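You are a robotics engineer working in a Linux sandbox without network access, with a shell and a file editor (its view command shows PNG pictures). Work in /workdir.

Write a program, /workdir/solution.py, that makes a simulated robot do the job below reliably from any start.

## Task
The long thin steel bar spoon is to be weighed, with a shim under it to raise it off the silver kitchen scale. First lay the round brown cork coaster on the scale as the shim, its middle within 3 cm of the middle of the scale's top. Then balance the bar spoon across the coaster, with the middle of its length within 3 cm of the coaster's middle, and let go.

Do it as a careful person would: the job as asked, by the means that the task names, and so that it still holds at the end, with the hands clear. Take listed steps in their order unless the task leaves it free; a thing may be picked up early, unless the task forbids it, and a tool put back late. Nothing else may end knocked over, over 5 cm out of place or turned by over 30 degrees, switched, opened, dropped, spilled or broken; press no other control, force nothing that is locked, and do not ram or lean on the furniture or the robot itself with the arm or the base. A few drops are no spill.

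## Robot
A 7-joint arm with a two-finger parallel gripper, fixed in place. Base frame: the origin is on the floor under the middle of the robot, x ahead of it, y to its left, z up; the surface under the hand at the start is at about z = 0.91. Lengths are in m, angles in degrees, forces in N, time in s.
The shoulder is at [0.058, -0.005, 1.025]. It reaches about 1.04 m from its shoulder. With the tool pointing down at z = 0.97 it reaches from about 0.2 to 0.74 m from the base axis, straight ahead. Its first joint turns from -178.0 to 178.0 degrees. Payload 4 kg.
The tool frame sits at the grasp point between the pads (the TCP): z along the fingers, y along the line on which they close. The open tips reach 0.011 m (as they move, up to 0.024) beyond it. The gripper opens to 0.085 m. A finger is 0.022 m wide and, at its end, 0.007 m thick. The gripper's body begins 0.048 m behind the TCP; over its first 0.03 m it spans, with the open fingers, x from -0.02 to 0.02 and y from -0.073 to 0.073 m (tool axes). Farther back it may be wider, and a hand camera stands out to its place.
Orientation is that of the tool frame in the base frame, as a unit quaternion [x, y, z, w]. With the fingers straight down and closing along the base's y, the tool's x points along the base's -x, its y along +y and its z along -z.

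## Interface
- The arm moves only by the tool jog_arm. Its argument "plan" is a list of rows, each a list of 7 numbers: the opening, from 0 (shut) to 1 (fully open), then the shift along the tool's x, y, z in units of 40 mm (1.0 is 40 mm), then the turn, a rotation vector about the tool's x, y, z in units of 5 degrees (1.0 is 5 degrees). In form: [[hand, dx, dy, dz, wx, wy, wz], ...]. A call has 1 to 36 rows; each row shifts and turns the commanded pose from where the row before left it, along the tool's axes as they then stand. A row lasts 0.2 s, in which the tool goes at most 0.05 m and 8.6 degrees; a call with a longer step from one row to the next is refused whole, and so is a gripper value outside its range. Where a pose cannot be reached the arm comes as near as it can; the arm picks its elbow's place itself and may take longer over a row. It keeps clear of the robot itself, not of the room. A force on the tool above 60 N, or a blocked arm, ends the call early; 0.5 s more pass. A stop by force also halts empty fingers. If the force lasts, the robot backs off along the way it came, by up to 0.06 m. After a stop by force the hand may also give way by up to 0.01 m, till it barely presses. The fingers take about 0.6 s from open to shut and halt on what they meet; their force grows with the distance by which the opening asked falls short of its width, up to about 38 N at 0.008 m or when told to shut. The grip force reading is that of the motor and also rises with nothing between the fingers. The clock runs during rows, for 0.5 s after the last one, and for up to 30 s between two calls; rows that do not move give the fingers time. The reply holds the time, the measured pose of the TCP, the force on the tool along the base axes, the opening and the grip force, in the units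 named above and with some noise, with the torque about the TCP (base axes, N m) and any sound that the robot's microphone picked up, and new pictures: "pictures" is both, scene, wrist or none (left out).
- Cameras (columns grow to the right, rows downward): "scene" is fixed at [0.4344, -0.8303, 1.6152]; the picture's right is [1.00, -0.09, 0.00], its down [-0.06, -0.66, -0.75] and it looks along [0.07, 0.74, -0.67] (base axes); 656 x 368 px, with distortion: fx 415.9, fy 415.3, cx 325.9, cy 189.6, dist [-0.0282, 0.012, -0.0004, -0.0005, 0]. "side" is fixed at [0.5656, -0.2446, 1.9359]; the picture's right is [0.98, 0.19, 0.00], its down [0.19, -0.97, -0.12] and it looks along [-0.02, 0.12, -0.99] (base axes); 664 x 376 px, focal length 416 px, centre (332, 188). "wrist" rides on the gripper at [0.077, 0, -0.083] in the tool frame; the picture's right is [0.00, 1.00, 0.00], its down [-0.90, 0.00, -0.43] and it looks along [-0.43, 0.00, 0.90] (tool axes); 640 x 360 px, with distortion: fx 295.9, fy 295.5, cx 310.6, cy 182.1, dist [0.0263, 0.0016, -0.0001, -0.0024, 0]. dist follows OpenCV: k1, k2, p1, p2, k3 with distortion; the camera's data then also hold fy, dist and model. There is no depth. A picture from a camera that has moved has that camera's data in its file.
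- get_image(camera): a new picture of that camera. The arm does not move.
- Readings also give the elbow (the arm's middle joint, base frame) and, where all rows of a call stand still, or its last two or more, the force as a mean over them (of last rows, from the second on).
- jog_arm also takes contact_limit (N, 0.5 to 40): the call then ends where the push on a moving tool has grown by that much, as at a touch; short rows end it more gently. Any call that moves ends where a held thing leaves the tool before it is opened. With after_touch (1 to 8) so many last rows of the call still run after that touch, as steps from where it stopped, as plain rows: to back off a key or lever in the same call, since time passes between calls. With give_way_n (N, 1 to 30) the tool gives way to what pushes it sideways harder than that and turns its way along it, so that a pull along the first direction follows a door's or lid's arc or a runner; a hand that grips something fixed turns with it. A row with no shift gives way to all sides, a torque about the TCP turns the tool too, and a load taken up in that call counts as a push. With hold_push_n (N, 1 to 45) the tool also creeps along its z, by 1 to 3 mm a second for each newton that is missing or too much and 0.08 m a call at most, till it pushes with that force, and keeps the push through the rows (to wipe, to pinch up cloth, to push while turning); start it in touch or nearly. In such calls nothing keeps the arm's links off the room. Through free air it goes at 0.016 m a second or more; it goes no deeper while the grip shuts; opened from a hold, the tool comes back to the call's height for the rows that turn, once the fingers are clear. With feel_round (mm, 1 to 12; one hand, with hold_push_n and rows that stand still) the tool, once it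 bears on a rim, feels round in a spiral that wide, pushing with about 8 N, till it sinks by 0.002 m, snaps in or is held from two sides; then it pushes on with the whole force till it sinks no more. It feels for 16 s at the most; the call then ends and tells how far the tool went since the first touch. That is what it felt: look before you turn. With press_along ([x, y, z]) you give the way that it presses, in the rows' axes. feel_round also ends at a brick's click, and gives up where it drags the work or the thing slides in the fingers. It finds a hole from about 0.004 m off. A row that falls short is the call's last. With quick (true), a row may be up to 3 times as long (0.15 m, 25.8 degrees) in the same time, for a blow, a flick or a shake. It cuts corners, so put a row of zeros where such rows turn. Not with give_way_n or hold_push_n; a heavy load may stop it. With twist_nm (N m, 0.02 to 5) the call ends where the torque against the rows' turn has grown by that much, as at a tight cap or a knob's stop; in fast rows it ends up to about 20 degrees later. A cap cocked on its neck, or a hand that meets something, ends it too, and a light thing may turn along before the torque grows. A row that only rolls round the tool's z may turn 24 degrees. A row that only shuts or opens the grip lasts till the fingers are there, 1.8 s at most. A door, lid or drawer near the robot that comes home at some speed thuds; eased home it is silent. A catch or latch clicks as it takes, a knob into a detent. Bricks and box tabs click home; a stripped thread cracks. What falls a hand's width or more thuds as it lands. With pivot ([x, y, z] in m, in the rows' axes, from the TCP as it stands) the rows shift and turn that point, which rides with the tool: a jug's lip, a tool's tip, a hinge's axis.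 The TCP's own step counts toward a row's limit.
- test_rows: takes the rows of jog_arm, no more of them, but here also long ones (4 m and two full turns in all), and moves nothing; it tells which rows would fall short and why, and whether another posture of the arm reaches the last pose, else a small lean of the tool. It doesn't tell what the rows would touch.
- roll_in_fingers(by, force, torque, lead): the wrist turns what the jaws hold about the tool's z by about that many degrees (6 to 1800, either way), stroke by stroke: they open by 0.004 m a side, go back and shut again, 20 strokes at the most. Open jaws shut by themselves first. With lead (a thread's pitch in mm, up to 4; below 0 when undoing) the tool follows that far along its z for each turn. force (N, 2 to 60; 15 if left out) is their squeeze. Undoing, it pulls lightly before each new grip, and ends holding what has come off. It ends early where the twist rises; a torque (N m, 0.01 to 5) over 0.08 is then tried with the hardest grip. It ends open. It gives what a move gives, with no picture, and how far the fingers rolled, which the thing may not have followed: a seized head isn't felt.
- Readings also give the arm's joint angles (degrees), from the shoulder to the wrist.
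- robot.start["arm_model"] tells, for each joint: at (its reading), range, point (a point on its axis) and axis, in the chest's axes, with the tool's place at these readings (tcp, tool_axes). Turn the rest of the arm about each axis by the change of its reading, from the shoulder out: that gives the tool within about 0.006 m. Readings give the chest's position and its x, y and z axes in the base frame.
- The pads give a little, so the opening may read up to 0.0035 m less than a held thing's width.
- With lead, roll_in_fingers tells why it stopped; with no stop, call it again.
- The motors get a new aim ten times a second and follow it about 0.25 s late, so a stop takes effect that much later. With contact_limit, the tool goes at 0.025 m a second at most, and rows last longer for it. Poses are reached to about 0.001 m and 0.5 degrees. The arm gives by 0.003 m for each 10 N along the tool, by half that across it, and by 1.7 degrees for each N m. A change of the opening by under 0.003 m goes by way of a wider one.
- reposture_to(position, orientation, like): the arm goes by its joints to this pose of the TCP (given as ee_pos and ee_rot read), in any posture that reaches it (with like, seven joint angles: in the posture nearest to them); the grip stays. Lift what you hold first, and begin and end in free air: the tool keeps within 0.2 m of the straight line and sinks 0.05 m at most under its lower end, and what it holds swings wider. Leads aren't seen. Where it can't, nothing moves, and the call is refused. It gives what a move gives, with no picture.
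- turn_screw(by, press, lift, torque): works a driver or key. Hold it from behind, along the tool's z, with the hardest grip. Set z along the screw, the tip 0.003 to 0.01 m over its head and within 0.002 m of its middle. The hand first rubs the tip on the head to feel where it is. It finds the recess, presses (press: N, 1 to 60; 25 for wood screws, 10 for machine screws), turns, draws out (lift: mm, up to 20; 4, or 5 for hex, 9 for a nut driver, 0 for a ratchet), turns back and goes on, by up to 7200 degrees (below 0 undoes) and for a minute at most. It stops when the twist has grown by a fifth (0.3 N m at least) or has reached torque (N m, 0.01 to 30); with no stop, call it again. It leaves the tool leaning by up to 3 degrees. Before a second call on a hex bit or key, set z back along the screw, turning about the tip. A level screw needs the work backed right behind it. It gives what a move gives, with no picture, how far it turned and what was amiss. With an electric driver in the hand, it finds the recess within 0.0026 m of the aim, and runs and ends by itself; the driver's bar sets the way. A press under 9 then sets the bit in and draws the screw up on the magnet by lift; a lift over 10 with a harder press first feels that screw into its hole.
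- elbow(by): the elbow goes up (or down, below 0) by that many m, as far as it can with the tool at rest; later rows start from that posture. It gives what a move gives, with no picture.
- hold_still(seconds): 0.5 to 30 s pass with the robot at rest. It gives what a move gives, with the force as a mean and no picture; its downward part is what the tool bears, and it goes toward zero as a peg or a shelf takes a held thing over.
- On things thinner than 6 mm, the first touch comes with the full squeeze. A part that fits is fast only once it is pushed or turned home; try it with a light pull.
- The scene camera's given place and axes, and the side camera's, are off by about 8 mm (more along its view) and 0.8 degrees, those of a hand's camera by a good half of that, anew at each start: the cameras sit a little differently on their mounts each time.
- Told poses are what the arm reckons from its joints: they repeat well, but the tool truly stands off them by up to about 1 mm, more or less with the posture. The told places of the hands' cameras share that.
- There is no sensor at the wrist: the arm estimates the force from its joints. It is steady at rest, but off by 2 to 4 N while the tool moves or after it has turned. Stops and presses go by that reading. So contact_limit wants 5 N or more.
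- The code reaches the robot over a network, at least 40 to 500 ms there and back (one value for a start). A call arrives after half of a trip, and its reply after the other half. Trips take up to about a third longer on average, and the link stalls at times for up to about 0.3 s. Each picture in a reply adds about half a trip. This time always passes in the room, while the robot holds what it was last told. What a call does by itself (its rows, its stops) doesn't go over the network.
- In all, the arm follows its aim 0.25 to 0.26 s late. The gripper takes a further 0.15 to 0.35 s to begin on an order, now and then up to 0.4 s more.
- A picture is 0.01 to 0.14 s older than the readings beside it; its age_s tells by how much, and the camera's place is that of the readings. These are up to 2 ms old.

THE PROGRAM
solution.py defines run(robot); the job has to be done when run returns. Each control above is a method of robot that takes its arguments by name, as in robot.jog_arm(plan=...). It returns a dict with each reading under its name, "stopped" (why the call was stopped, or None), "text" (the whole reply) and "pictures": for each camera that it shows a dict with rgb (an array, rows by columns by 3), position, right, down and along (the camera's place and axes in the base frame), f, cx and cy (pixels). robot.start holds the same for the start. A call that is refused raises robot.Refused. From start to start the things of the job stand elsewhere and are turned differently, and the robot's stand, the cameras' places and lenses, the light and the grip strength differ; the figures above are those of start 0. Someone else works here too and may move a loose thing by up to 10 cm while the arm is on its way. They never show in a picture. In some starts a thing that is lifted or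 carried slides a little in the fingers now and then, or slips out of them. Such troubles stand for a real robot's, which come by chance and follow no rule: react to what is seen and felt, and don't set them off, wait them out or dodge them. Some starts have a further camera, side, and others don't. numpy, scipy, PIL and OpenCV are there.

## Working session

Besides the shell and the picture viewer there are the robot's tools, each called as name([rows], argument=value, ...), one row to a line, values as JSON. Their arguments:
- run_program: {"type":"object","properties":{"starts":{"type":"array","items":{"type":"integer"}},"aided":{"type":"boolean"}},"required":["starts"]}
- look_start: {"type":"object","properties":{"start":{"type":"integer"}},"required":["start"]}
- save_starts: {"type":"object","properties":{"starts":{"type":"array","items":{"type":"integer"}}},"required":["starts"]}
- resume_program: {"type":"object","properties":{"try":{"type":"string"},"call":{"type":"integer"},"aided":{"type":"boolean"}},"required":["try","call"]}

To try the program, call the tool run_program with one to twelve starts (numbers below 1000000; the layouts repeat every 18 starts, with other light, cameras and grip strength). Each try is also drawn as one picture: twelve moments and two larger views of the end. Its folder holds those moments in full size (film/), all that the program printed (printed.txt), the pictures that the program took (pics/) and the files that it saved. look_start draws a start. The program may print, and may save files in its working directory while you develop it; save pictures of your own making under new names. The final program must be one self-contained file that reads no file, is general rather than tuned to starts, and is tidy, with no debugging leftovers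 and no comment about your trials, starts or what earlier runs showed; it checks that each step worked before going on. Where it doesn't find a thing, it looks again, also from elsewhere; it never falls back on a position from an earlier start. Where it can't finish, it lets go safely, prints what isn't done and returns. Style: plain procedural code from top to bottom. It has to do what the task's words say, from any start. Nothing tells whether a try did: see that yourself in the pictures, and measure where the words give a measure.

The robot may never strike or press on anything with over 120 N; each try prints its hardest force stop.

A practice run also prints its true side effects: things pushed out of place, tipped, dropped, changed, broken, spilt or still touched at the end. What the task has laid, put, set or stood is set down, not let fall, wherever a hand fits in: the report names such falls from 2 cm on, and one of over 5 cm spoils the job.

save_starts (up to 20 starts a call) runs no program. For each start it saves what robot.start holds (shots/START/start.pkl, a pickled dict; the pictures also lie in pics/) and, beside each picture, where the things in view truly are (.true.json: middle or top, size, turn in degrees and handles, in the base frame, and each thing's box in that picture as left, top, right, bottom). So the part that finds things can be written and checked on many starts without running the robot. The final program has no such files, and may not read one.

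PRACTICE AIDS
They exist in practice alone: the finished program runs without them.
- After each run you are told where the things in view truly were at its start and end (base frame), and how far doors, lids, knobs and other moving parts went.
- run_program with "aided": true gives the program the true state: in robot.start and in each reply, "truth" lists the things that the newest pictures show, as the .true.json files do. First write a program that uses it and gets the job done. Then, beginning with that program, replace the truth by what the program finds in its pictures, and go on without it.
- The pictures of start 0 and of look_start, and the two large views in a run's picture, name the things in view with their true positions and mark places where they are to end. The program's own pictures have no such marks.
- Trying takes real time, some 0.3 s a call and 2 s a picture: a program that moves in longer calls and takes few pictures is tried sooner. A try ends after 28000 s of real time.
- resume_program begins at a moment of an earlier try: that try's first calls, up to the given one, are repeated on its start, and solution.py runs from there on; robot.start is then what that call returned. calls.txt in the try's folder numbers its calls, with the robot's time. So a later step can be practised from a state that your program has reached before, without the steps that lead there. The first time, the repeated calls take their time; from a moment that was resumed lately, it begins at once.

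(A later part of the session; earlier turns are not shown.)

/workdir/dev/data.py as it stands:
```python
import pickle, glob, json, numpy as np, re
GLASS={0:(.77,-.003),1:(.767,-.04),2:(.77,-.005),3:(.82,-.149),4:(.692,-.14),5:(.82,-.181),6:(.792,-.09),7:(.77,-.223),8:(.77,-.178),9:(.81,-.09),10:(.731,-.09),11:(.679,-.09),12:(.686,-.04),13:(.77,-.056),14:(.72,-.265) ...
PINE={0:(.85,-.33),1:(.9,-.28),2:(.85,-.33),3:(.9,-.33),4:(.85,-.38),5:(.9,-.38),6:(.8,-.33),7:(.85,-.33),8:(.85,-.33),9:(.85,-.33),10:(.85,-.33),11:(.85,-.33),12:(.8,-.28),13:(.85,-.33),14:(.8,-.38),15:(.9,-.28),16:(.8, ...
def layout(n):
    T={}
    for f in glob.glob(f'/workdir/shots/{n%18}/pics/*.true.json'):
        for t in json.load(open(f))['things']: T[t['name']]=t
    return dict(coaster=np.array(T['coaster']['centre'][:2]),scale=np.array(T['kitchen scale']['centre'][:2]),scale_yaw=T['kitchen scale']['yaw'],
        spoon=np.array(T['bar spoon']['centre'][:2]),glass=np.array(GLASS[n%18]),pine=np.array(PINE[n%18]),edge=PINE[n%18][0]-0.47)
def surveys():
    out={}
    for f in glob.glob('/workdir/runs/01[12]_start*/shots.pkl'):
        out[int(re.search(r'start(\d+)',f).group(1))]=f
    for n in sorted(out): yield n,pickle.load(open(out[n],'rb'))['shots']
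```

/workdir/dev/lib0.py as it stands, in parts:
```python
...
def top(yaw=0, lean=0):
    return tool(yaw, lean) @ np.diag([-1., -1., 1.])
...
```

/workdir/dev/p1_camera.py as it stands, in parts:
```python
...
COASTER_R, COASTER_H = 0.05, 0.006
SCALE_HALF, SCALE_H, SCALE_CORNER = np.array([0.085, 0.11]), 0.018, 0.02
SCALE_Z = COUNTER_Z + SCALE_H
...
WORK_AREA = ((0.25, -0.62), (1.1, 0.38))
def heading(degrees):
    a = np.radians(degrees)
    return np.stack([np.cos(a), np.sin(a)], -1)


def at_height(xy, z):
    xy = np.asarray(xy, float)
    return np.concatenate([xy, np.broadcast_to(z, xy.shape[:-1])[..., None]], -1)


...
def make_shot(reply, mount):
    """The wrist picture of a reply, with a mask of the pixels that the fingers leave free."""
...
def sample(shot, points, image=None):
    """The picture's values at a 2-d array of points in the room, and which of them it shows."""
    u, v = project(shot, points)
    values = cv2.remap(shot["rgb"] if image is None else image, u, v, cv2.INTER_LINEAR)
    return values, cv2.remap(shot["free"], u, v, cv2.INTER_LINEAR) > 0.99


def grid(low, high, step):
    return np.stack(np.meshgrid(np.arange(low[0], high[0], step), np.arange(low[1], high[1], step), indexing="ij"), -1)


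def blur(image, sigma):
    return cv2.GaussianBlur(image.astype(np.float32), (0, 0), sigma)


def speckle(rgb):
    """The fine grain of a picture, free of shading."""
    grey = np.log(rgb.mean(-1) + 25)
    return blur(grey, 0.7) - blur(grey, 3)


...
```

View /workdir/dev/m.png

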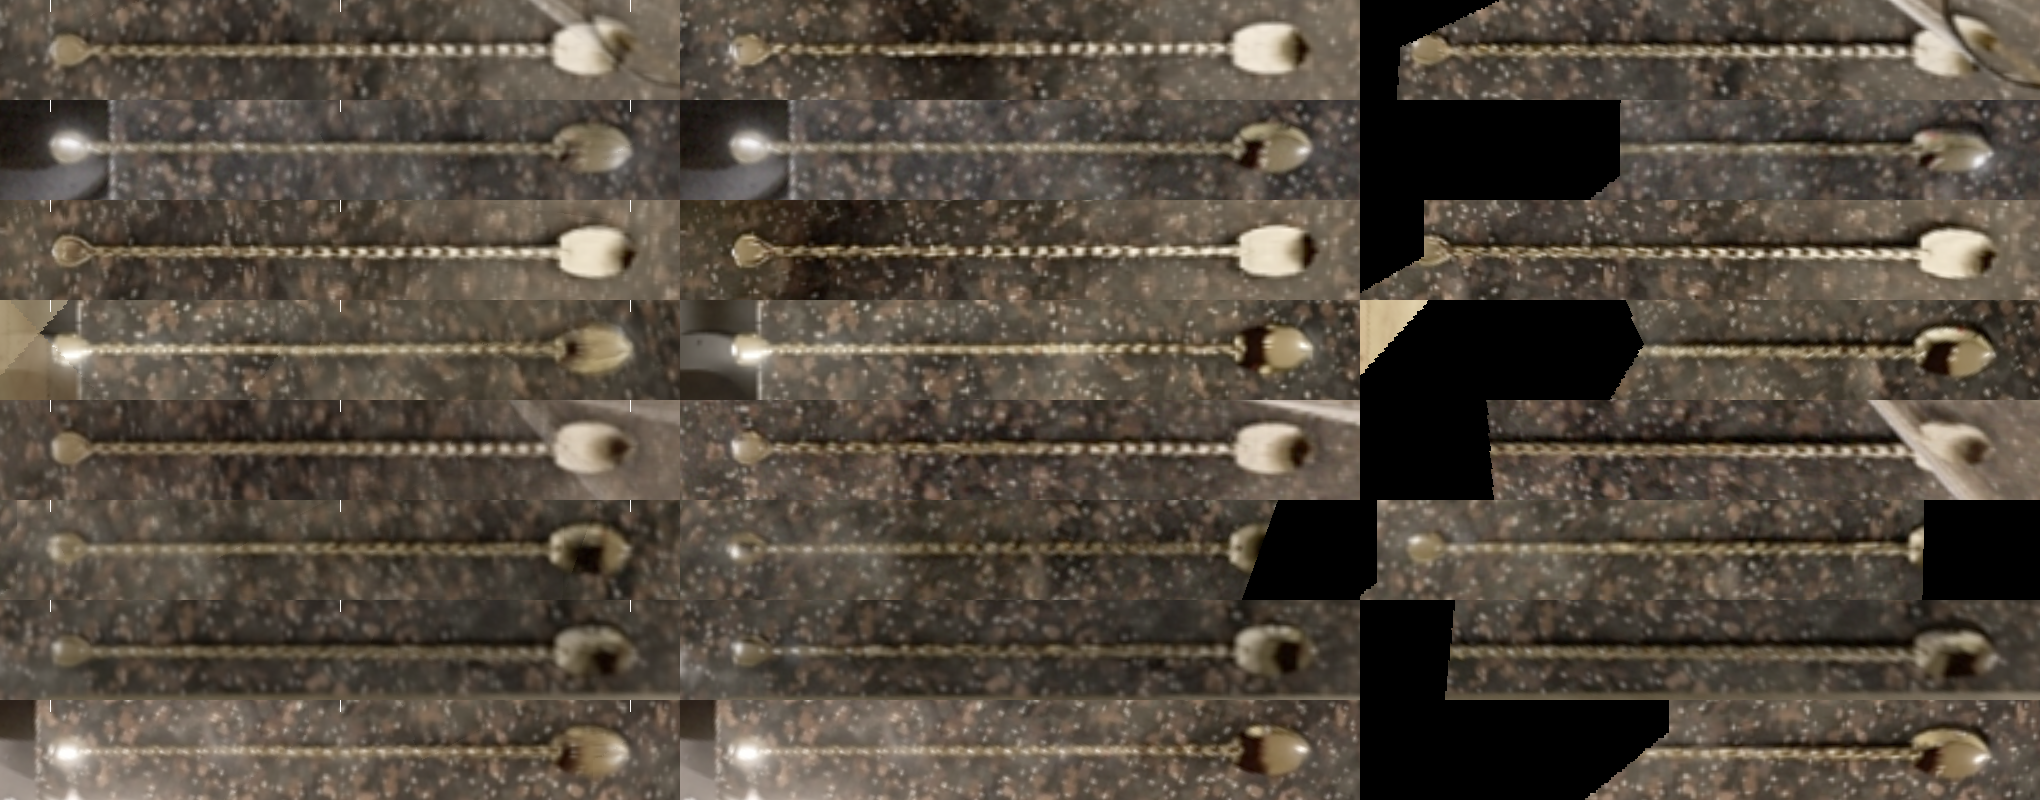

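```bash
cd /workdir; cat > dev/p2_find.py <<'E'


# ---------------------------------------------------------------- finding things

def top_views(shots, cells, z):
    """The shots as seen from straight above on a level plane; those that miss the area are left out."""
    views = [sample(shot, at_height(cells, z)) for shot in shots]
    return [(rgb, seen) for rgb, seen in views if seen.any()] or views[:1]


def shrink(mask, radius):
    return cv2.erode(mask.astype(np.uint8), disc(radius), borderValue=1) > 0


def disc(radius):
    size = 2 * int(round(radius)) + 1
    return cv2.getStructuringElement(cv2.MORPH_ELLIPSE, (size, size))


def blend(values, weights):
    """Mean over the views that show each place."""
    return sum(v * w for v, w in zip(values, weights)) / np.maximum(sum(np.float32(w) for w in weights), 1e-6)


def around(xy, reach):
    return np.asarray(xy) - reach, np.asarray(xy) + reach


def best_cells(score, count, apart):
    """The highest peaks of a map."""
    score, peaks = score.copy(), []
    for _ in range(count):
        i, j = np.unravel_index(score.argmax(), score.shape)
        peaks.append((i, j))
        score[max(i - apart, 0):i + apart + 1, max(j - apart, 0):j + apart + 1] = -np.inf
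    return peaks


def outline_steps(shots, points, normals, z, reach, step=0.0005):
    """How strongly the colour changes across an outline, for each of its points and each offset."""
    offsets = np.arange(-reach, reach + step / 2, step)
    places = at_height(points[:, None] + normals[:, None] * offsets[:, None], z)
    changes, seens = [], []
    for shot in shots:
        rgb, seen = sample(shot, places)
        slope = ndimage.gaussian_filter1d(np.log(rgb + 25), 0.0009 / step, axis=1, order=1) * 0.001 / step
        changes.append(np.linalg.norm(ndimage.uniform_filter1d(slope, 3, axis=0), axis=-1))
        seens.append(ndimage.minimum_filter(seen, (3, 9)))
    return offsets, blend(changes, seens), np.any(seens, 0)


def snap_outline(shots, outline, place, z, reaches):
    """Moves an outline (x, y, turn) onto the edges in the pictures.

    Returns the place, the share of the outline that is in view and the share of that which lies on an edge."""
    place = np.array(place, float)
    for reach in reaches:
        turn = Rotation.from_euler("z", place[2], degrees=True).as_matrix()[:2, :2]
        arms, normals = outline[0] @ turn.T, outline[1] @ turn.T
        offsets, change, seen = outline_steps(shots, place[:2] + arms, normals, z, reach)
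        usable = seen.all(1)
        found = usable & (change.max(1) > 0.03)
        if found.sum() < 8:
            return place, usable.mean(), 0.0
        gaps = offsets[change.argmax(1)]
        lever = np.column_stack([normals, arms[:, 0] * normals[:, 1] - arms[:, 1] * normals[:, 0]])
        move = least_squares(lambda m: np.append((lever @ m - gaps)[found], 0.002 * m[2]), np.zeros(3),
                             loss="cauchy", f_scale=reach / 5).x
        place += [move[0], move[1], np.degrees(move[2])]
    return place, usable.mean(), (found & (np.abs(lever @ move - gaps) < 0.0018)).sum() / usable.sum()


def coaster_outline():
    normals = heading(np.arange(0, 360, 3))
    return COASTER_R * normals, normals


def scale_outline():
    """Points along the four straight sides of the scale's top, side by side, and their normals."""
    points, normals = [], []
    for k in range(4):
        out, along = heading(90 * k), heading(90 * k + 90)
        span = np.linspace(-1, 1, 40) * (SCALE_HALF[1 - k % 2] - SCALE_CORNER)
        points.append(out * SCALE_HALF[k % 2] + span[:, None] * along)
        normals.append(np.tile(out, (40, 1)))
    return np.vstack(points), np.vstack(normals)


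def scale_distance(scale, xy):
    """Signed distance from the rim of the scale's top."""
    local = (xy - scale[:2]) @ np.column_stack([heading(scale[2]), heading(scale[2] + 90)])
    over = np.abs(local) - (SCALE_HALF - SCALE_CORNER)
    return np.linalg.norm(np.maximum(over, 0), axis=-1) + np.minimum(over.max(-1), 0) - SCALE_CORNER


def corkiness(rgb):
    """Near 1 where the picture is orange-brown and finely mottled."""
    red, green, blue = np.moveaxis(blur(rgb, 1.5) + 1, -1, 0)
    hue = (green - blue) / np.maximum(red - blue, 1)
    colour = np.clip(((red - blue) / red - 0.2) / 0.15, 0, 1) * np.clip((0.85 - hue) / 0.12, 0, 1) * (hue > 0.2)
    grain = blur(np.minimum(np.abs(speckle(rgb)), 0.03), 3)
    return colour * np.clip((red - 60) / 50, 0, 1) * np.clip(grain / 0.014, 0.2, 1)


def find_coaster(shots, z, area=WORK_AREA):
    """The middle of the coaster if its top is at height z, or None."""
    step = 0.002
    cells = grid(*area, step)
    views = top_views(shots, cells, z)
    seen = np.any([s for _, s in views], 0).astype(np.float32)
    cork = blend([corkiness(rgb) for rgb, _ in views], [s for _, s in views]).astype(np.float32)
    radius = np.linalg.norm(grid((-0.064, -0.064), (0.065, 0.065), step), axis=-1)
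    inside, ring = np.float32(radius < COASTER_R - 0.003), np.float32((radius > COASTER_R + 0.003) & (radius < 0.064))
    inner, outer = (cv2.filter2D(cork, -1, k) / np.maximum(cv2.filter2D(seen, -1, k), 0.45 * k.sum()) for k in (inside, ring))
    best = (0, None)
    for cell in best_cells(inner - outer, 3, 20):
        place, in_view, on_edge = snap_outline(shots, coaster_outline(), [*cells[cell], 0], z, (0.012, 0.006, 0.004))
        quality = on_edge * (inner[cell] - outer[cell])
        if inner[cell] > 0.5 and in_view > 0.3 and on_edge > 0.55 and quality > best[0]:
            best = (quality, place[:2])
        DEBUG.append(('coaster', place[:2].round(4), round(inner[cell], 2), round(outer[cell], 2), round(in_view, 2), round(on_edge, 2)))
    return best[1]


def find_scale(shots, area=WORK_AREA):
    """The middle of the scale's top and the direction of its short axis, or None."""
    cells = grid(*area, 0.0015)
    views = top_views(shots, cells, SCALE_Z)
    seens = [shrink(s, 3) for _, s in views]
    smooth = blend([np.clip(1.5 - blur(np.abs(speckle(rgb)), 1.5) / 0.02, 0, 1) for rgb, _ in views], seens)
    logs = [blur(np.log(rgb + 25), 1.0) for rgb, _ in views]
    slopes = [np.gradient(image, axis=(0, 1)) for image in logs]
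    edges = blend([np.minimum(np.sqrt((a * a + b * b).sum(-1)) / 0.12, 1) for a, b in slopes], seens)
    seen = np.any(seens, 0)[::2, ::2].astype(np.float32)
    smooth, edges = blur(smooth, 1)[::2, ::2] * seen, cv2.dilate(np.float32(edges), disc(1))[::2, ::2] * seen
    patch = grid((-0.147, -0.147), (0.148, 0.148), 0.003)
    turns, scores = np.arange(0, 180, 4), []
    for turn in turns:
        distance = scale_distance(np.array([0, 0, turn]), patch)
        rim, band = np.float32(np.abs(distance) < 0.002), np.float32((distance < -0.006) & (distance > -0.03))
        flat, sharp = (cv2.filter2D(image, -1, k, borderType=cv2.BORDER_CONSTANT)
                       / np.maximum(cv2.filter2D(seen, -1, k, borderType=cv2.BORDER_CONSTANT), 0.6 * k.sum())
                       for image, k in ((smooth, band), (edges, rim)))
        scores.append(flat * flat * sharp)
    best = (0, None)
    score, turn = np.max(scores, 0), turns[np.argmax(scores, 0)]
    for cell in best_cells(score, 3, 12):
        place, in_view, on_edge = snap_outline(shots, scale_outline(), [*cells[::2, ::2][cell], turn[cell]], SCALE_Z, (0.009, 0.005, 0.004))
        if score[cell] > 0.35 and in_view > 0.45 and on_edge > 0.6 and score[cell] * on_edge > best[0]:
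            best = (score[cell] * on_edge, place)
        DEBUG.append(('scale', place.round(4), round(score[cell], 2), round(in_view, 2), round(on_edge, 2)))
    return best[1]
E
cat > dev/t_find.py <<'E'
import sys,time; sys.path.insert(0,'dev')
DEBUG=[]
exec(open('dev/p1_camera.py').read()+open('dev/p2_find.py').read())
from data import *
np.set_printoptions(precision=3,suppress=True,linewidth=150,legacy='1.25')
M=pickle.load(open('dev/mounts.pkl','rb'))
for n,rs in surveys():
    if sys.argv[1:] and n not in map(int,sys.argv[1:]): continue
    shots=[make_shot(r,M[n]) for r in rs]; L=layout(n); DEBUG.clear(); t=time.time()
    c=find_coaster(shots,0.916); t1=time.time(); s=find_scale(shots)
    print(n,None if c is None else ((c-L['coaster'])*1000).round(1),[d[2:] for d in DEBUG[:2]], None if s is None else (((s[:2]-L['scale'])*1000).round(1),round((s[2]-L['scale_yaw']+90)%180-90,1)),[d[2:] for d in DEBUG[3:5]],round(t1-t,1),round(time.time()-t1,1))
E
python3 dev/t_find.py
```

```text
0 [-0.5  0.5] [(1.0, 0.09, 1.0, 1.0), (0.95, 0.51, 0.38, 0.0)] None [(0.38, 1.0, 0.36), (0.38, 1.0, 0.51)] 0.7 5.6
1 [-1.8 -1.2] [(1.0, 0.08, 1.0, 1.0), (0.79, 0.37, 1.0, 0.69)] None [(0.4, 1.0, 0.51), (0.38, 0.92, 0.22)] 0.6 5.1
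2 [-0.4 -0.9] [(1.0, 0.0, 1.0, 1.0), (0.79, 0.29, 0.51, 0.33)] None [(0.39, 1.0, 0.39), (0.39, 0.86, 0.18)] 0.6 4.0
3 [0.5 0.3] [(1.0, 0.08, 1.0, 1.0), (0.72, 0.24, 1.0, 0.56)] None [(0.4, 0.91, 0.36), (0.4, 1.0, 0.38)] 0.5 4.2
4 [-0.8 -1.7] [(1.0, 0.07, 1.0, 1.0), (0.73, 0.23, 0.51, 0.26)] (array([-1.2, -1.2]), -0.4) [(0.42, 0.92, 1.0), (0.35, 1.0, 0.34)] 0.5 5.1
5 [-3.6 -0.6] [(1.0, 0.02, 1.0, 1.0), (0.92, 0.42, 0.51, 0.43)] (array([-3.4, -0. ]), -0.3) [(0.39, 0.99, 0.4), (0.35, 1.0, 1.0)] 0.6 5.5
6 [-0.3 -0.4] [(1.0, 0.03, 1.0, 1.0), (0.64, 0.15, 0.36, 0.28)] None [(0.46, 1.0, 0.51), (0.42, 1.0, 0.41)] 0.6 5.6
7 [-0.3  0.3] [(1.0, 0.09, 1.0, 1.0), (0.74, 0.37, 0.55, 0.39)] None [(0.38, 1.0, 0.32), (0.38, 1.0, 0.4)] 0.6 5.7
8 [0.7 1.6] [(1.0, 0.03, 1.0, 1.0), (0.91, 0.29, 0.66, 0.41)] None [(0.4, 1.0, 0.35), (0.39, 1.0, 0.39)] 0.5 4.5
9 [-0.5 -1.4] [(1.0, 0.32, 1.0, 0.88), (0.94, 0.46, 0.75, 0.53)] None [(0.38, 0.98, 0.28), (0.38, 0.84, 0.27)] 0.6 4.9
10 [-0.6 -1.1] [(1.0, 0.15, 1.0, 1.0), (0.95, 0.57, 0.72, 0.29)] None [(0.41, 1.0, 0.38), (0.39, 1.0, 0.28)] 0.6 5.1
11 [-1.8 -0.9] [(1.0, 0.08, 1.0, 1.0), (0.75, 0.25, 0.69, 0.48)] None [(0.41, 1.0, 0.34), (0.39, 0.97, 0.25)] 0.5 5.1
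12 [-0.2  1.3] [(1.0, 0.14, 1.0, 0.96), (0.96, 0.38, 0.32, 0.45)] None [(0.43, 1.0, 0.57), (0.39, 1.0, 0.31)] 0.6 4.4
13 [-0.3 -1.8] [(1.0, 0.09, 1.0, 1.0), (0.93, 0.46, 0.55, 0.53)] None [(0.4, 1.0, 0.32), (0.39, 1.0, 0.32)] 0.6 4.8
14 [-0.1  1.6] [(1.0, 0.13, 1.0, 1.0), (0.94, 0.42, 0.77, 0.36)] (array([-34.8,  -6.3]), 0.0) [(0.45, 0.83, 0.65), (0.42, 1.0, 0.52)] 0.7 5.0
15 [0.4 0.1] [(1.0, 0.05, 1.0, 1.0), (0.96, 0.43, 0.72, 0.44)] None [(0.43, 1.0, 0.49), (0.36, 0.96, 0.35)] 0.6 4.6
16 [-1.1  0.4] [(1.0, 0.3, 1.0, 1.0), (0.83, 0.28, 0.47, 0.55)] None [(0.44, 1.0, 0.46), (0.41, 1.0, 0.32)] 0.5 4.1
17 [ 0.1 -0.5] [(1.0, 0.05, 1.0, 0.92), (0.93, 0.48, 0.66, 0.54)] None [(0.43, 1.0, 0.44), (0.41, 0.69, 0.41)] 0.5 4.1
20 [-0.1  0.2] [(1.0, 0.06, 1.0, 1.0), (0.85, 0.26, 0.6, 0.49)] (array([0.3, 0.3]), 0.5) [(0.41, 1.0, 0.38), (0.39, 1.0, 0.33)] 0.7 4.2
25 [-1.2 -0.7] [(1.0, 0.02, 1.0, 1.0), (0.93, 0.47, 0.83, 0.54)] None [(0.4, 1.0, 0.4), (0.39, 0.83, 0.23)] 0.5 4.1
27 [ 0.  -0.3] [(1.0, 0.19, 1.0, 0.86), (0.92, 0.41, 0.7, 0.54)] None [(0.43, 1.0, 0.48), (0.41, 1.0, 0.28)] 0.5 4.2
29 [-0.6  0.1] [(1.0, 0.07, 1.0, 1.0), (0.9, 0.28, 0.57, 0.45)] None [(0.42, 1.0, 0.4), (0.39, 0.96, 0.35)] 0.5 4.2
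32 [-1.7 -0.9] [(1.0, 0.1, 1.0, 0.98), (0.96, 0.48, 0.77, 0.35)] (array([-36.5,  -8.6]), 0.2) [(0.44, 0.83, 0.65), (0.39, 1.0, 0.49)] 0.6 4.7
33 [ 0.4 -2.4] [(1.0, 0.09, 1.0, 1.0), (0.55, 0.18, 1.0, 0.51)] (array([ 53.5, 442. ]), -24.2) [(0.43, 1.0, 0.64), (0.38, 0.94, 0.4)] 0.5 4.1
```

```bash
cd /workdir; ls; ls dev; ls runs; cat dev/p1_camera.py
```

```text
dev
pics
runs
shots
solution.py
start0
data.py
e1.py
e2.py
e3.py
e4.py
e5.py
e6.py
lib0.py
m.png
mont.py
mounts.pkl
p1_camera.py
p2_find.py
sheet.py
sheet0.png
sheet1.png
sheet2.png
sheet3.png
sheet4.png
sheet5.png
t_cal.py
t_find.py
t_mos.py
t_strip.py
tab.py
vis0.py
002_start0
003_start0
004_start0
005_start1
005_start9
006_start0
007_start0
008_start1
009_start1
010_start1
011_start0
011_start1
011_start10
011_start11
011_start2
011_start3
011_start4
011_start5
011_start6
011_start7
011_start8
011_start9
012_start12
012_start13
012_start14
012_start15
012_start16
012_start17
012_start20
012_start25
012_start27
012_start29
012_start32
012_start33
"""Lay the cork coaster on the kitchen scale and balance the bar spoon across it."""
import cv2
import numpy as np
from scipy import ndimage
from scipy.optimize import least_squares
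from scipy.spatial.transform import Rotation

COUNTER_Z = 0.91
COASTER_R, COASTER_H = 0.05, 0.006
SCALE_HALF, SCALE_H, SCALE_CORNER = np.array([0.085, 0.11]), 0.018, 0.02
SCALE_Z = COUNTER_Z + SCALE_H
SPOON_HALF, SHAFT_H = 0.145, 0.003
GLASS_R, GLASS_H = 0.032, 0.15
FULL_OPEN = 0.0853
WORK_AREA = ((0.25, -0.62), (1.1, 0.38))


def heading(degrees):
    a = np.radians(degrees)
    return np.stack([np.cos(a), np.sin(a)], -1)


def at_height(xy, z):
    xy = np.asarray(xy, float)
    return np.concatenate([xy, np.broadcast_to(z, xy.shape[:-1])[..., None]], -1)


# ---------------------------------------------------------------- the hand camera

def camera_of(shot, mount):
    """Place and axes (right, down, along) of a shot's camera, with the mount's error taken out."""
    axes = shot["axes"]
    return shot["position"] + axes @ mount[:3], axes @ cv2.Rodrigues(mount[3:])[0]


def project(shot, points):
    d = (points - shot["eye"]) @ shot["look"]
    depth = np.maximum(d[..., 2], 1e-3)
    x, y = np.clip(d[..., 0] / depth, -2, 2), np.clip(d[..., 1] / depth, -2, 2)
    k1, k2, p1, p2, k3 = shot["dist"]
    r2 = x * x + y * y
    gain = np.maximum(1 + r2 * (k1 + r2 * (k2 + r2 * k3)), 0.7)
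    u = x * gain + 2 * p1 * x * y + p2 * (r2 + 2 * x * x)
    v = y * gain + p1 * (r2 + 2 * y * y) + 2 * p2 * x * y
    return (shot["f"] * u + shot["cx"]).astype(np.float32), (shot["fy"] * v + shot["cy"]).astype(np.float32)


def make_shot(reply, mount):
    """The wrist picture of a reply, with a mask of the pixels that the fingers leave free."""
    pic = reply["pictures"]["wrist"]
    shot = {"rgb": np.asarray(pic["rgb"], np.float32), "position": np.array(pic["position"], float),
            "axes": Rotation.from_matrix(np.column_stack([pic["right"], pic["down"], pic["along"]])).as_matrix(),
            "f": pic["f"], "fy": pic.get("fy", pic["f"]), "cx": pic["cx"], "cy": pic["cy"],
            "dist": np.array(pic.get("dist", np.zeros(5)), float)}
    shot["eye"], shot["look"] = camera_of(shot, mount)
    tcp, axes = np.array(reply["ee_pos"]), Rotation.from_quat(reply["ee_rot"]).as_matrix()
    gap, tip = reply["width"] / 2, tip_reach(reply["width"])
    hidden = np.zeros(shot["rgb"].shape[:2], np.uint8)
    for side in (-1, 1):
        pad = [(x, side * y, z) for x in (-0.011, 0.011) for y in (gap, gap + 0.008) for z in (tip, tip - 0.04)]
        link = [(x, side * y, z) for x in (-0.018, 0.018)
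                for y, z in ((gap, tip - 0.036), (gap + 0.03, tip - 0.04), (0.07, tip - 0.075), (0.0, -0.06))]
        for part in (pad, link):
            corners = np.column_stack(project(shot, tcp + np.array(part) @ axes.T))
            cv2.fillConvexPoly(hidden, cv2.convexHull(corners.astype(np.int32)), 1)
    margin = 21 if mount.any() else 45
    shot["free"] = (cv2.dilate(hidden, np.ones((margin, margin), np.uint8)) == 0).astype(np.float32)
    return shot


def tip_reach(width):
    """How far the finger tips stand beyond the TCP at this opening."""
    return np.sqrt(0.0572 ** 2 - (width / 2 - 0.0056) ** 2) - 0.0329


def sample(shot, points, image=None):
    """The picture's values at a 2-d array of points in the room, and which of them it shows."""
    u, v = project(shot, points)
    values = cv2.remap(shot["rgb"] if image is None else image, u, v, cv2.INTER_LINEAR)
    return values, cv2.remap(shot["free"], u, v, cv2.INTER_LINEAR) > 0.99


def grid(low, high, step):
    return np.stack(np.meshgrid(np.arange(low[0], high[0], step), np.arange(low[1], high[1], step), indexing="ij"), -1)


def blur(image, sigma):
    return cv2.GaussianBlur(image.astype(np.float32), (0, 0), sigma)


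def speckle(rgb):
    """The fine grain of a picture, free of shading."""
    grey = np.log(rgb.mean(-1) + 25)
    return blur(grey, 0.7) - blur(grey, 3)


def fit_mount(shots):
    """The camera's offset on the hand: the one that makes the counter's grain agree between views."""
    step, half, reach = 0.0015, 14, 14
    cells = grid(*WORK_AREA, step)
    views = [sample(shot, at_height(cells, COUNTER_Z)) for shot in shots]
    grains = [speckle(rgb) for rgb, _ in views]
    wide = half + reach
    inner = [cv2.erode(seen.astype(np.uint8), np.ones((2 * half + 9,) * 2, np.uint8)) for _, seen in views]
    pairs = []
    for a in range(len(shots)):
        for b in range(a):
            here, there = [], []
            for i in range(wide, cells.shape[0] - wide, 20):
                for j in range(wide, cells.shape[1] - wide, 20):
                    if not (inner[a][i, j] and inner[b][i, j]):
                        continue
                    fit = cv2.matchTemplate(grains[b][i - wide:i + wide + 1, j - wide:j + wide + 1],
                                            grains[a][i - half:i + half + 1, j - half:j + half + 1], cv2.TM_CCOEFF_NORMED)
                    u, v = np.unravel_index(fit.argmax(), fit.shape)
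                    if fit[u, v] < 0.55 or not (0 < u < 2 * reach and 0 < v < 2 * reach) or (fit > 0.7 * fit[u, v]).sum() > 14:
                        continue
                    shift = np.array([u + peak_offset(fit[u - 1:u + 2, v]), v + peak_offset(fit[u, v - 1:v + 2])]) - reach
                    here.append(cells[i, j])
                    there.append(cells[i, j] + shift * step)
            if here:
                pairs.append([(shots[k], (at_height(xy, COUNTER_Z) - shots[k]["eye"]) @ shots[k]["look"])
                              for k, xy in ((a, here), (b, there))])

    def on_counter(shot, rays, mount):
        eye, look = camera_of(shot, mount)
        rays = rays @ look.T
        return eye[:2] + rays[:, :2] * (COUNTER_Z - eye[2]) / rays[:, 2:]

    def misfit(mount):
        gaps = [(on_counter(*a, mount) - on_counter(*b, mount)).ravel() / 0.0007 for a, b in pairs]
        return np.concatenate(gaps + [mount / np.repeat([0.005, 0.008], 3)])

    mount = least_squares(misfit, np.full(6, 1e-5), loss="soft_l1", x_scale=0.005).x
    return least_squares(misfit, mount, loss="cauchy", x_scale=0.005).x


def peak_offset(three):
    return 0.5 * (three[0] - three[2]) / min(three[0] - 2 * three[1] + three[2], -1e-9)
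```

```bash
cd /workdir; cat dev/p2_find.py; cat dev/data.py; cat dev/t_find.py; cat dev/lib0.py
```

```text
# ---------------------------------------------------------------- finding things

def top_views(shots, cells, z):
    """The shots as seen from straight above on a level plane; those that miss the area are left out."""
    views = [sample(shot, at_height(cells, z)) for shot in shots]
    return [(rgb, seen) for rgb, seen in views if seen.any()] or views[:1]


def shrink(mask, radius):
    return cv2.erode(mask.astype(np.uint8), disc(radius), borderValue=1) > 0


def disc(radius):
    size = 2 * int(round(radius)) + 1
    return cv2.getStructuringElement(cv2.MORPH_ELLIPSE, (size, size))


def blend(values, weights):
    """Mean over the views that show each place."""
    return sum(v * w for v, w in zip(values, weights)) / np.maximum(sum(np.float32(w) for w in weights), 1e-6)


def around(xy, reach):
    return np.asarray(xy) - reach, np.asarray(xy) + reach


def best_cells(score, count, apart):
    """The highest peaks of a map."""
    score, peaks = score.copy(), []
    for _ in range(count):
        i, j = np.unravel_index(score.argmax(), score.shape)
        peaks.append((i, j))
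        score[max(i - apart, 0):i + apart + 1, max(j - apart, 0):j + apart + 1] = -np.inf
    return peaks


def outline_steps(shots, points, normals, z, reach, step=0.0005):
    """How strongly the colour changes across an outline, for each of its points and each offset."""
    offsets = np.arange(-reach, reach + step / 2, step)
    places = at_height(points[:, None] + normals[:, None] * offsets[:, None], z)
    changes, seens = [], []
    for shot in shots:
        rgb, seen = sample(shot, places)
        slope = ndimage.gaussian_filter1d(np.log(rgb + 25), 0.0009 / step, axis=1, order=1) * 0.001 / step
        changes.append(np.linalg.norm(ndimage.uniform_filter1d(slope, 3, axis=0), axis=-1))
        seens.append(ndimage.minimum_filter(seen, (3, 9)))
    return offsets, blend(changes, seens), np.any(seens, 0)


def snap_outline(shots, outline, place, z, reaches):
    """Moves an outline (x, y, turn) onto the edges in the pictures.

    Returns the place, the share of the outline that is in view and the share of that which lies on an edge."""
    place = np.array(place, float)
    for reach in reaches:
        turn = Rotation.from_euler("z", place[2], degrees=True).as_matrix()[:2, :2]
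        arms, normals = outline[0] @ turn.T, outline[1] @ turn.T
        offsets, change, seen = outline_steps(shots, place[:2] + arms, normals, z, reach)
        usable = seen.all(1)
        found = usable & (change.max(1) > 0.03)
        if found.sum() < 8:
            return place, usable.mean(), 0.0
        gaps = offsets[change.argmax(1)]
        lever = np.column_stack([normals, arms[:, 0] * normals[:, 1] - arms[:, 1] * normals[:, 0]])
        move = least_squares(lambda m: np.append((lever @ m - gaps)[found], 0.002 * m[2]), np.zeros(3),
                             loss="cauchy", f_scale=reach / 5).x
        place += [move[0], move[1], np.degrees(move[2])]
    return place, usable.mean(), (found & (np.abs(lever @ move - gaps) < 0.0018)).sum() / usable.sum()


def coaster_outline():
    normals = heading(np.arange(0, 360, 3))
    return COASTER_R * normals, normals


def scale_outline():
    """Points along the four straight sides of the scale's top, side by side, and their normals."""
    points, normals = [], []
    for k in range(4):
        out, along = heading(90 * k), heading(90 * k + 90)
        span = np.linspace(-1, 1, 40) * (SCALE_HALF[1 - k % 2] - SCALE_CORNER)
        points.append(out * SCALE_HALF[k % 2] + span[:, None] * along)
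        normals.append(np.tile(out, (40, 1)))
    return np.vstack(points), np.vstack(normals)


def scale_distance(scale, xy):
    """Signed distance from the rim of the scale's top."""
    local = (xy - scale[:2]) @ np.column_stack([heading(scale[2]), heading(scale[2] + 90)])
    over = np.abs(local) - (SCALE_HALF - SCALE_CORNER)
    return np.linalg.norm(np.maximum(over, 0), axis=-1) + np.minimum(over.max(-1), 0) - SCALE_CORNER


def corkiness(rgb):
    """Near 1 where the picture is orange-brown and finely mottled."""
    red, green, blue = np.moveaxis(blur(rgb, 1.5) + 1, -1, 0)
    hue = (green - blue) / np.maximum(red - blue, 1)
    colour = np.clip(((red - blue) / red - 0.2) / 0.15, 0, 1) * np.clip((0.85 - hue) / 0.12, 0, 1) * (hue > 0.2)
    grain = blur(np.minimum(np.abs(speckle(rgb)), 0.03), 3)
    return colour * np.clip((red - 60) / 50, 0, 1) * np.clip(grain / 0.014, 0.2, 1)


def find_coaster(shots, z, area=WORK_AREA):
    """The middle of the coaster if its top is at height z, or None."""
    step = 0.002
    cells = grid(*area, step)
    views = top_views(shots, cells, z)
    seen = np.any([s for _, s in views], 0).astype(np.float32)
    cork = blend([corkiness(rgb) for rgb, _ in views], [s for _, s in views]).astype(np.float32)
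    radius = np.linalg.norm(grid((-0.064, -0.064), (0.065, 0.065), step), axis=-1)
    inside, ring = np.float32(radius < COASTER_R - 0.003), np.float32((radius > COASTER_R + 0.003) & (radius < 0.064))
    inner, outer = (cv2.filter2D(cork, -1, k) / np.maximum(cv2.filter2D(seen, -1, k), 0.45 * k.sum()) for k in (inside, ring))
    best = (0, None)
    for cell in best_cells(inner - outer, 3, 20):
        place, in_view, on_edge = snap_outline(shots, coaster_outline(), [*cells[cell], 0], z, (0.012, 0.006, 0.004))
        quality = on_edge * (inner[cell] - outer[cell])
        if inner[cell] > 0.5 and in_view > 0.3 and on_edge > 0.55 and quality > best[0]:
            best = (quality, place[:2])
        DEBUG.append(('coaster', place[:2].round(4), round(inner[cell], 2), round(outer[cell], 2), round(in_view, 2), round(on_edge, 2)))
    return best[1]


def find_scale(shots, area=WORK_AREA):
    """The middle of the scale's top and the direction of its short axis, or None."""
    cells = grid(*area, 0.0015)
    views = top_views(shots, cells, SCALE_Z)
    seens = [shrink(s, 3) for _, s in views]
    smooth = blend([np.clip(1.5 - blur(np.abs(speckle(rgb)), 1.5) / 0.02, 0, 1) for rgb, _ in views], seens)
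    logs = [blur(np.log(rgb + 25), 1.0) for rgb, _ in views]
    slopes = [np.gradient(image, axis=(0, 1)) for image in logs]
    edges = blend([np.minimum(np.sqrt((a * a + b * b).sum(-1)) / 0.12, 1) for a, b in slopes], seens)
    seen = np.any(seens, 0)[::2, ::2].astype(np.float32)
    smooth, edges = blur(smooth, 1)[::2, ::2] * seen, cv2.dilate(np.float32(edges), disc(1))[::2, ::2] * seen
    patch = grid((-0.147, -0.147), (0.148, 0.148), 0.003)
    turns, scores = np.arange(0, 180, 4), []
    for turn in turns:
        distance = scale_distance(np.array([0, 0, turn]), patch)
        rim, band = np.float32(np.abs(distance) < 0.002), np.float32((distance < -0.006) & (distance > -0.03))
        flat, sharp = (cv2.filter2D(image, -1, k, borderType=cv2.BORDER_CONSTANT)
                       / np.maximum(cv2.filter2D(seen, -1, k, borderType=cv2.BORDER_CONSTANT), 0.6 * k.sum())
                       for image, k in ((smooth, band), (edges, rim)))
        scores.append(flat * flat * sharp)
    best = (0, None)
    score, turn = np.max(scores, 0), turns[np.argmax(scores, 0)]
    for cell in best_cells(score, 3, 12):
        place, in_view, on_edge = snap_outline(shots, scale_outline(), [*cells[::2, ::2][cell], turn[cell]], SCALE_Z, (0.009, 0.005, 0.004))
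        if score[cell] > 0.35 and in_view > 0.45 and on_edge > 0.6 and score[cell] * on_edge > best[0]:
            best = (score[cell] * on_edge, place)
        DEBUG.append(('scale', place.round(4), round(score[cell], 2), round(in_view, 2), round(on_edge, 2)))
    return best[1]
import pickle, glob, json, numpy as np, re
GLASS={0:(.77,-.003),1:(.767,-.04),2:(.77,-.005),3:(.82,-.149),4:(.692,-.14),5:(.82,-.181),6:(.792,-.09),7:(.77,-.223),8:(.77,-.178),9:(.81,-.09),10:(.731,-.09),11:(.679,-.09),12:(.686,-.04),13:(.77,-.056),14:(.72,-.265),15:(.82,0),16:(.72,-.051),17:(.874,-.09)}
PINE={0:(.85,-.33),1:(.9,-.28),2:(.85,-.33),3:(.9,-.33),4:(.85,-.38),5:(.9,-.38),6:(.8,-.33),7:(.85,-.33),8:(.85,-.33),9:(.85,-.33),10:(.85,-.33),11:(.85,-.33),12:(.8,-.28),13:(.85,-.33),14:(.8,-.38),15:(.9,-.28),16:(.8,-.33),17:(.9,-.33)}
def layout(n):
    T={}
    for f in glob.glob(f'/workdir/shots/{n%18}/pics/*.true.json'):
        for t in json.load(open(f))['things']: T[t['name']]=t
    return dict(coaster=np.array(T['coaster']['centre'][:2]),scale=np.array(T['kitchen scale']['centre'][:2]),scale_yaw=T['kitchen scale']['yaw'],
        spoon=np.array(T['bar spoon']['centre'][:2]),glass=np.array(GLASS[n%18]),pine=np.array(PINE[n%18]),edge=PINE[n%18][0]-0.47)
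def surveys():
    out={}
    for f in glob.glob('/workdir/runs/01[12]_start*/shots.pkl'):
        out[int(re.search(r'start(\d+)',f).group(1))]=f
    for n in sorted(out): yield n,pickle.load(open(out[n],'rb'))['shots']
import sys,time; sys.path.insert(0,'dev')
DEBUG=[]
exec(open('dev/p1_camera.py').read()+open('dev/p2_find.py').read())
from data import *
np.set_printoptions(precision=3,suppress=True,linewidth=150,legacy='1.25')
M=pickle.load(open('dev/mounts.pkl','rb'))
for n,rs in surveys():
    if sys.argv[1:] and n not in map(int,sys.argv[1:]): continue
    shots=[make_shot(r,M[n]) for r in rs]; L=layout(n); DEBUG.clear(); t=time.time()
    c=find_coaster(shots,0.916); t1=time.time(); s=find_scale(shots)
    print(n,None if c is None else ((c-L['coaster'])*1000).round(1),[d[2:] for d in DEBUG[:2]], None if s is None else (((s[:2]-L['scale'])*1000).round(1),round((s[2]-L['scale_yaw']+90)%180-90,1)),[d[2:] for d in DEBUG[3:5]],round(t1-t,1),round(time.time()-t1,1))
import numpy as np, cv2, pickle
from scipy.spatial.transform import Rotation as Rot
np.set_printoptions(precision=4, suppress=True, linewidth=160)
S = {}
def init(robot):
    S['robot'] = robot; S['last'] = robot.start; S['grip'] = 1.0; S['cmd'] = pose()
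def pose():
    r = S['last']
    return np.array(r['ee_pos']), Rot.from_quat(r['ee_rot']).as_matrix()
def tool(yaw=0, lean=0, side=0):
    """down pointing; yaw about z; lean: fingers point forward by that many degrees"""
    base = np.diag([-1., 1., -1.])
    return Rot.from_euler('z', yaw, degrees=True).as_matrix() @ Rot.from_euler('y', -lean, degrees=True).as_matrix() @ Rot.from_euler('x', side, degrees=True).as_matrix() @ base
def rows_to(p0, R0, p1, R1, grip, step=0.03, turn=7.0):
    rv = Rot.from_matrix(R0.T @ R1).as_rotvec()
    n = int(max(1, np.ceil(np.linalg.norm(p1 - p0) / step), np.ceil(np.degrees(np.linalg.norm(rv)) / turn)))
    rows = []
    for i in range(n):
        R = R0 @ Rot.from_rotvec(rv * i / n).as_matrix()
        rows.append([grip, *(R.T @ (p1 - p0) / n / 0.04), *(np.degrees(rv) / n / 5)])
    return [[float(v) for v in r] for r in rows]
def show(tag):
    r = S['last']; p, R = pose()
    print(f"{tag}: t={r['time_s']} p={p} z={R[:,2]} F={r['ft_force']} w={r['width']} gf={r['gripper_force']} stop={str(r['stopped'])[:50]} q={r['joint angles']}")
def move(p, R=None, grip=None, step=0.03, turn=7.0, tag='move', **kw):
    p0, R0 = S['cmd']
    if R is None: R = R0
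    if grip is not None: S['grip'] = grip
    rows = rows_to(p0, R0, np.array(p, float), R, S['grip'], step, turn)
    pics = kw.pop('pictures', 'none')
    while rows:
        S['last'] = S['robot'].jog_arm(plan=rows[:36], pictures=pics if len(rows) <= 36 else 'none', **kw); rows = rows[36:]
        if S['last']['stopped']: break
    S['cmd'] = pose() if S['last']['stopped'] else (np.array(p, float), R)
    show(tag)
    return S['last']
def grip(g, n=1, **kw):
    S['grip'] = g
    S['last'] = S['robot'].jog_arm(plan=[[g, 0, 0, 0, 0, 0, 0]] * n, **kw); show('grip')
    if S['last']['stopped']: S['cmd'] = pose()
    return S['last']
def truth(name, r=None):
    for t in (r or S['last']).get('truth', []):
        if t['name'] == name: return t
def snap(cam):
    r = S['robot'].get_image(camera=cam)
    return r
def fk(q):
    m = S['robot'].start['arm_model']
    R = np.eye(3); t = np.array(S['robot'].start['chest position'], float)
    pts, axs = [], []
    for a0, a, p, ax in zip(m['at'], q, m['point'], m['axis']):
        p = np.array(p); ax = np.array(ax) / np.linalg.norm(ax)
        pts.append(R @ p + t); axs.append(R @ ax)
        Q = cv2.Rodrigues(ax * np.radians(a - a0))[0]
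        t = t + R @ (p - Q @ p); R = R @ Q
    return R @ np.array(m['tcp']) + t, R @ np.array(m['tool_axes']).T, np.array(pts), np.array(axs)
def ik(p, R, seed, rest=None):
    lim = np.array(S['robot'].start['arm_model']['range'])
    q = np.array(seed, float); rest = q.copy() if rest is None else np.array(rest, float)
    for it in range(80):
        P, Q, pts, axs = fk(q)
        e = np.r_[p - P, 0.3 * Rot.from_matrix(R @ Q.T).as_rotvec()]
        if np.linalg.norm(e) < 3e-4 and it > 10: return q
        J = np.vstack([np.cross(axs, P - pts).T, 0.3 * axs.T])
        Ji = J.T @ np.linalg.inv(J @ J.T + 1e-4 * np.eye(6))
        d = Ji @ e + (0.2 if it < 40 else 0) * (np.eye(7) - np.linalg.pinv(J) @ J) @ np.radians(rest - q)
        d *= min(1, 0.3 / max(np.abs(d).max(), 1e-9))
        q = np.clip(q + np.degrees(d), lim[:, 0] + 2, lim[:, 1] - 2)
    return None
def top(yaw=0, lean=0):
    return tool(yaw, lean) @ np.diag([-1., -1., 1.])
def repost(p, R, like):
    S['last'] = S['robot'].reposture_to(position=[float(v) for v in p], orientation=[float(v) for v in Rot.from_matrix(R).as_quat()], like=[float(v) for v in like])
    S['cmd'] = (np.array(p, float), R); show('repost')
def flat(az, pitch, sgn):
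    a, p = np.radians([az, pitch])
    z = np.array([np.cos(p)*np.cos(a), np.cos(p)*np.sin(a), -np.sin(p)])
    x = sgn*np.array([-np.sin(a), np.cos(a), 0])
    return np.column_stack([x, np.cross(z, x), z])
def swing(p, R, seed, grip=None, **kw):
    """joint-linear path sent as rows"""
    q0 = np.array(S['last']['joint angles']); q1 = ik(np.array(p), R, seed)
    print('swing', q0, q1)
    if grip is not None: S['grip'] = grip
    n = int(np.ceil(np.abs(q1-q0).max()/5))
    P0, R0 = S['cmd']; rows = []
    for i in range(1, n+1):
        P1, R1 = fk(q0+(q1-q0)*i/n)[:2] if i < n else (np.array(p), R)
        R1 = Rot.from_matrix(R1).as_matrix()
        rows += rows_to(P0, R0, P1, R1, S['grip'], 0.045, 8); P0, R0 = P1, R1
    while rows:
        S['last'] = S['robot'].jog_arm(plan=rows[:36], **kw); rows = rows[36:]
    S['cmd'] = pose() if S['last']['stopped'] else (np.array(p, float), R)
    show('swing')
```

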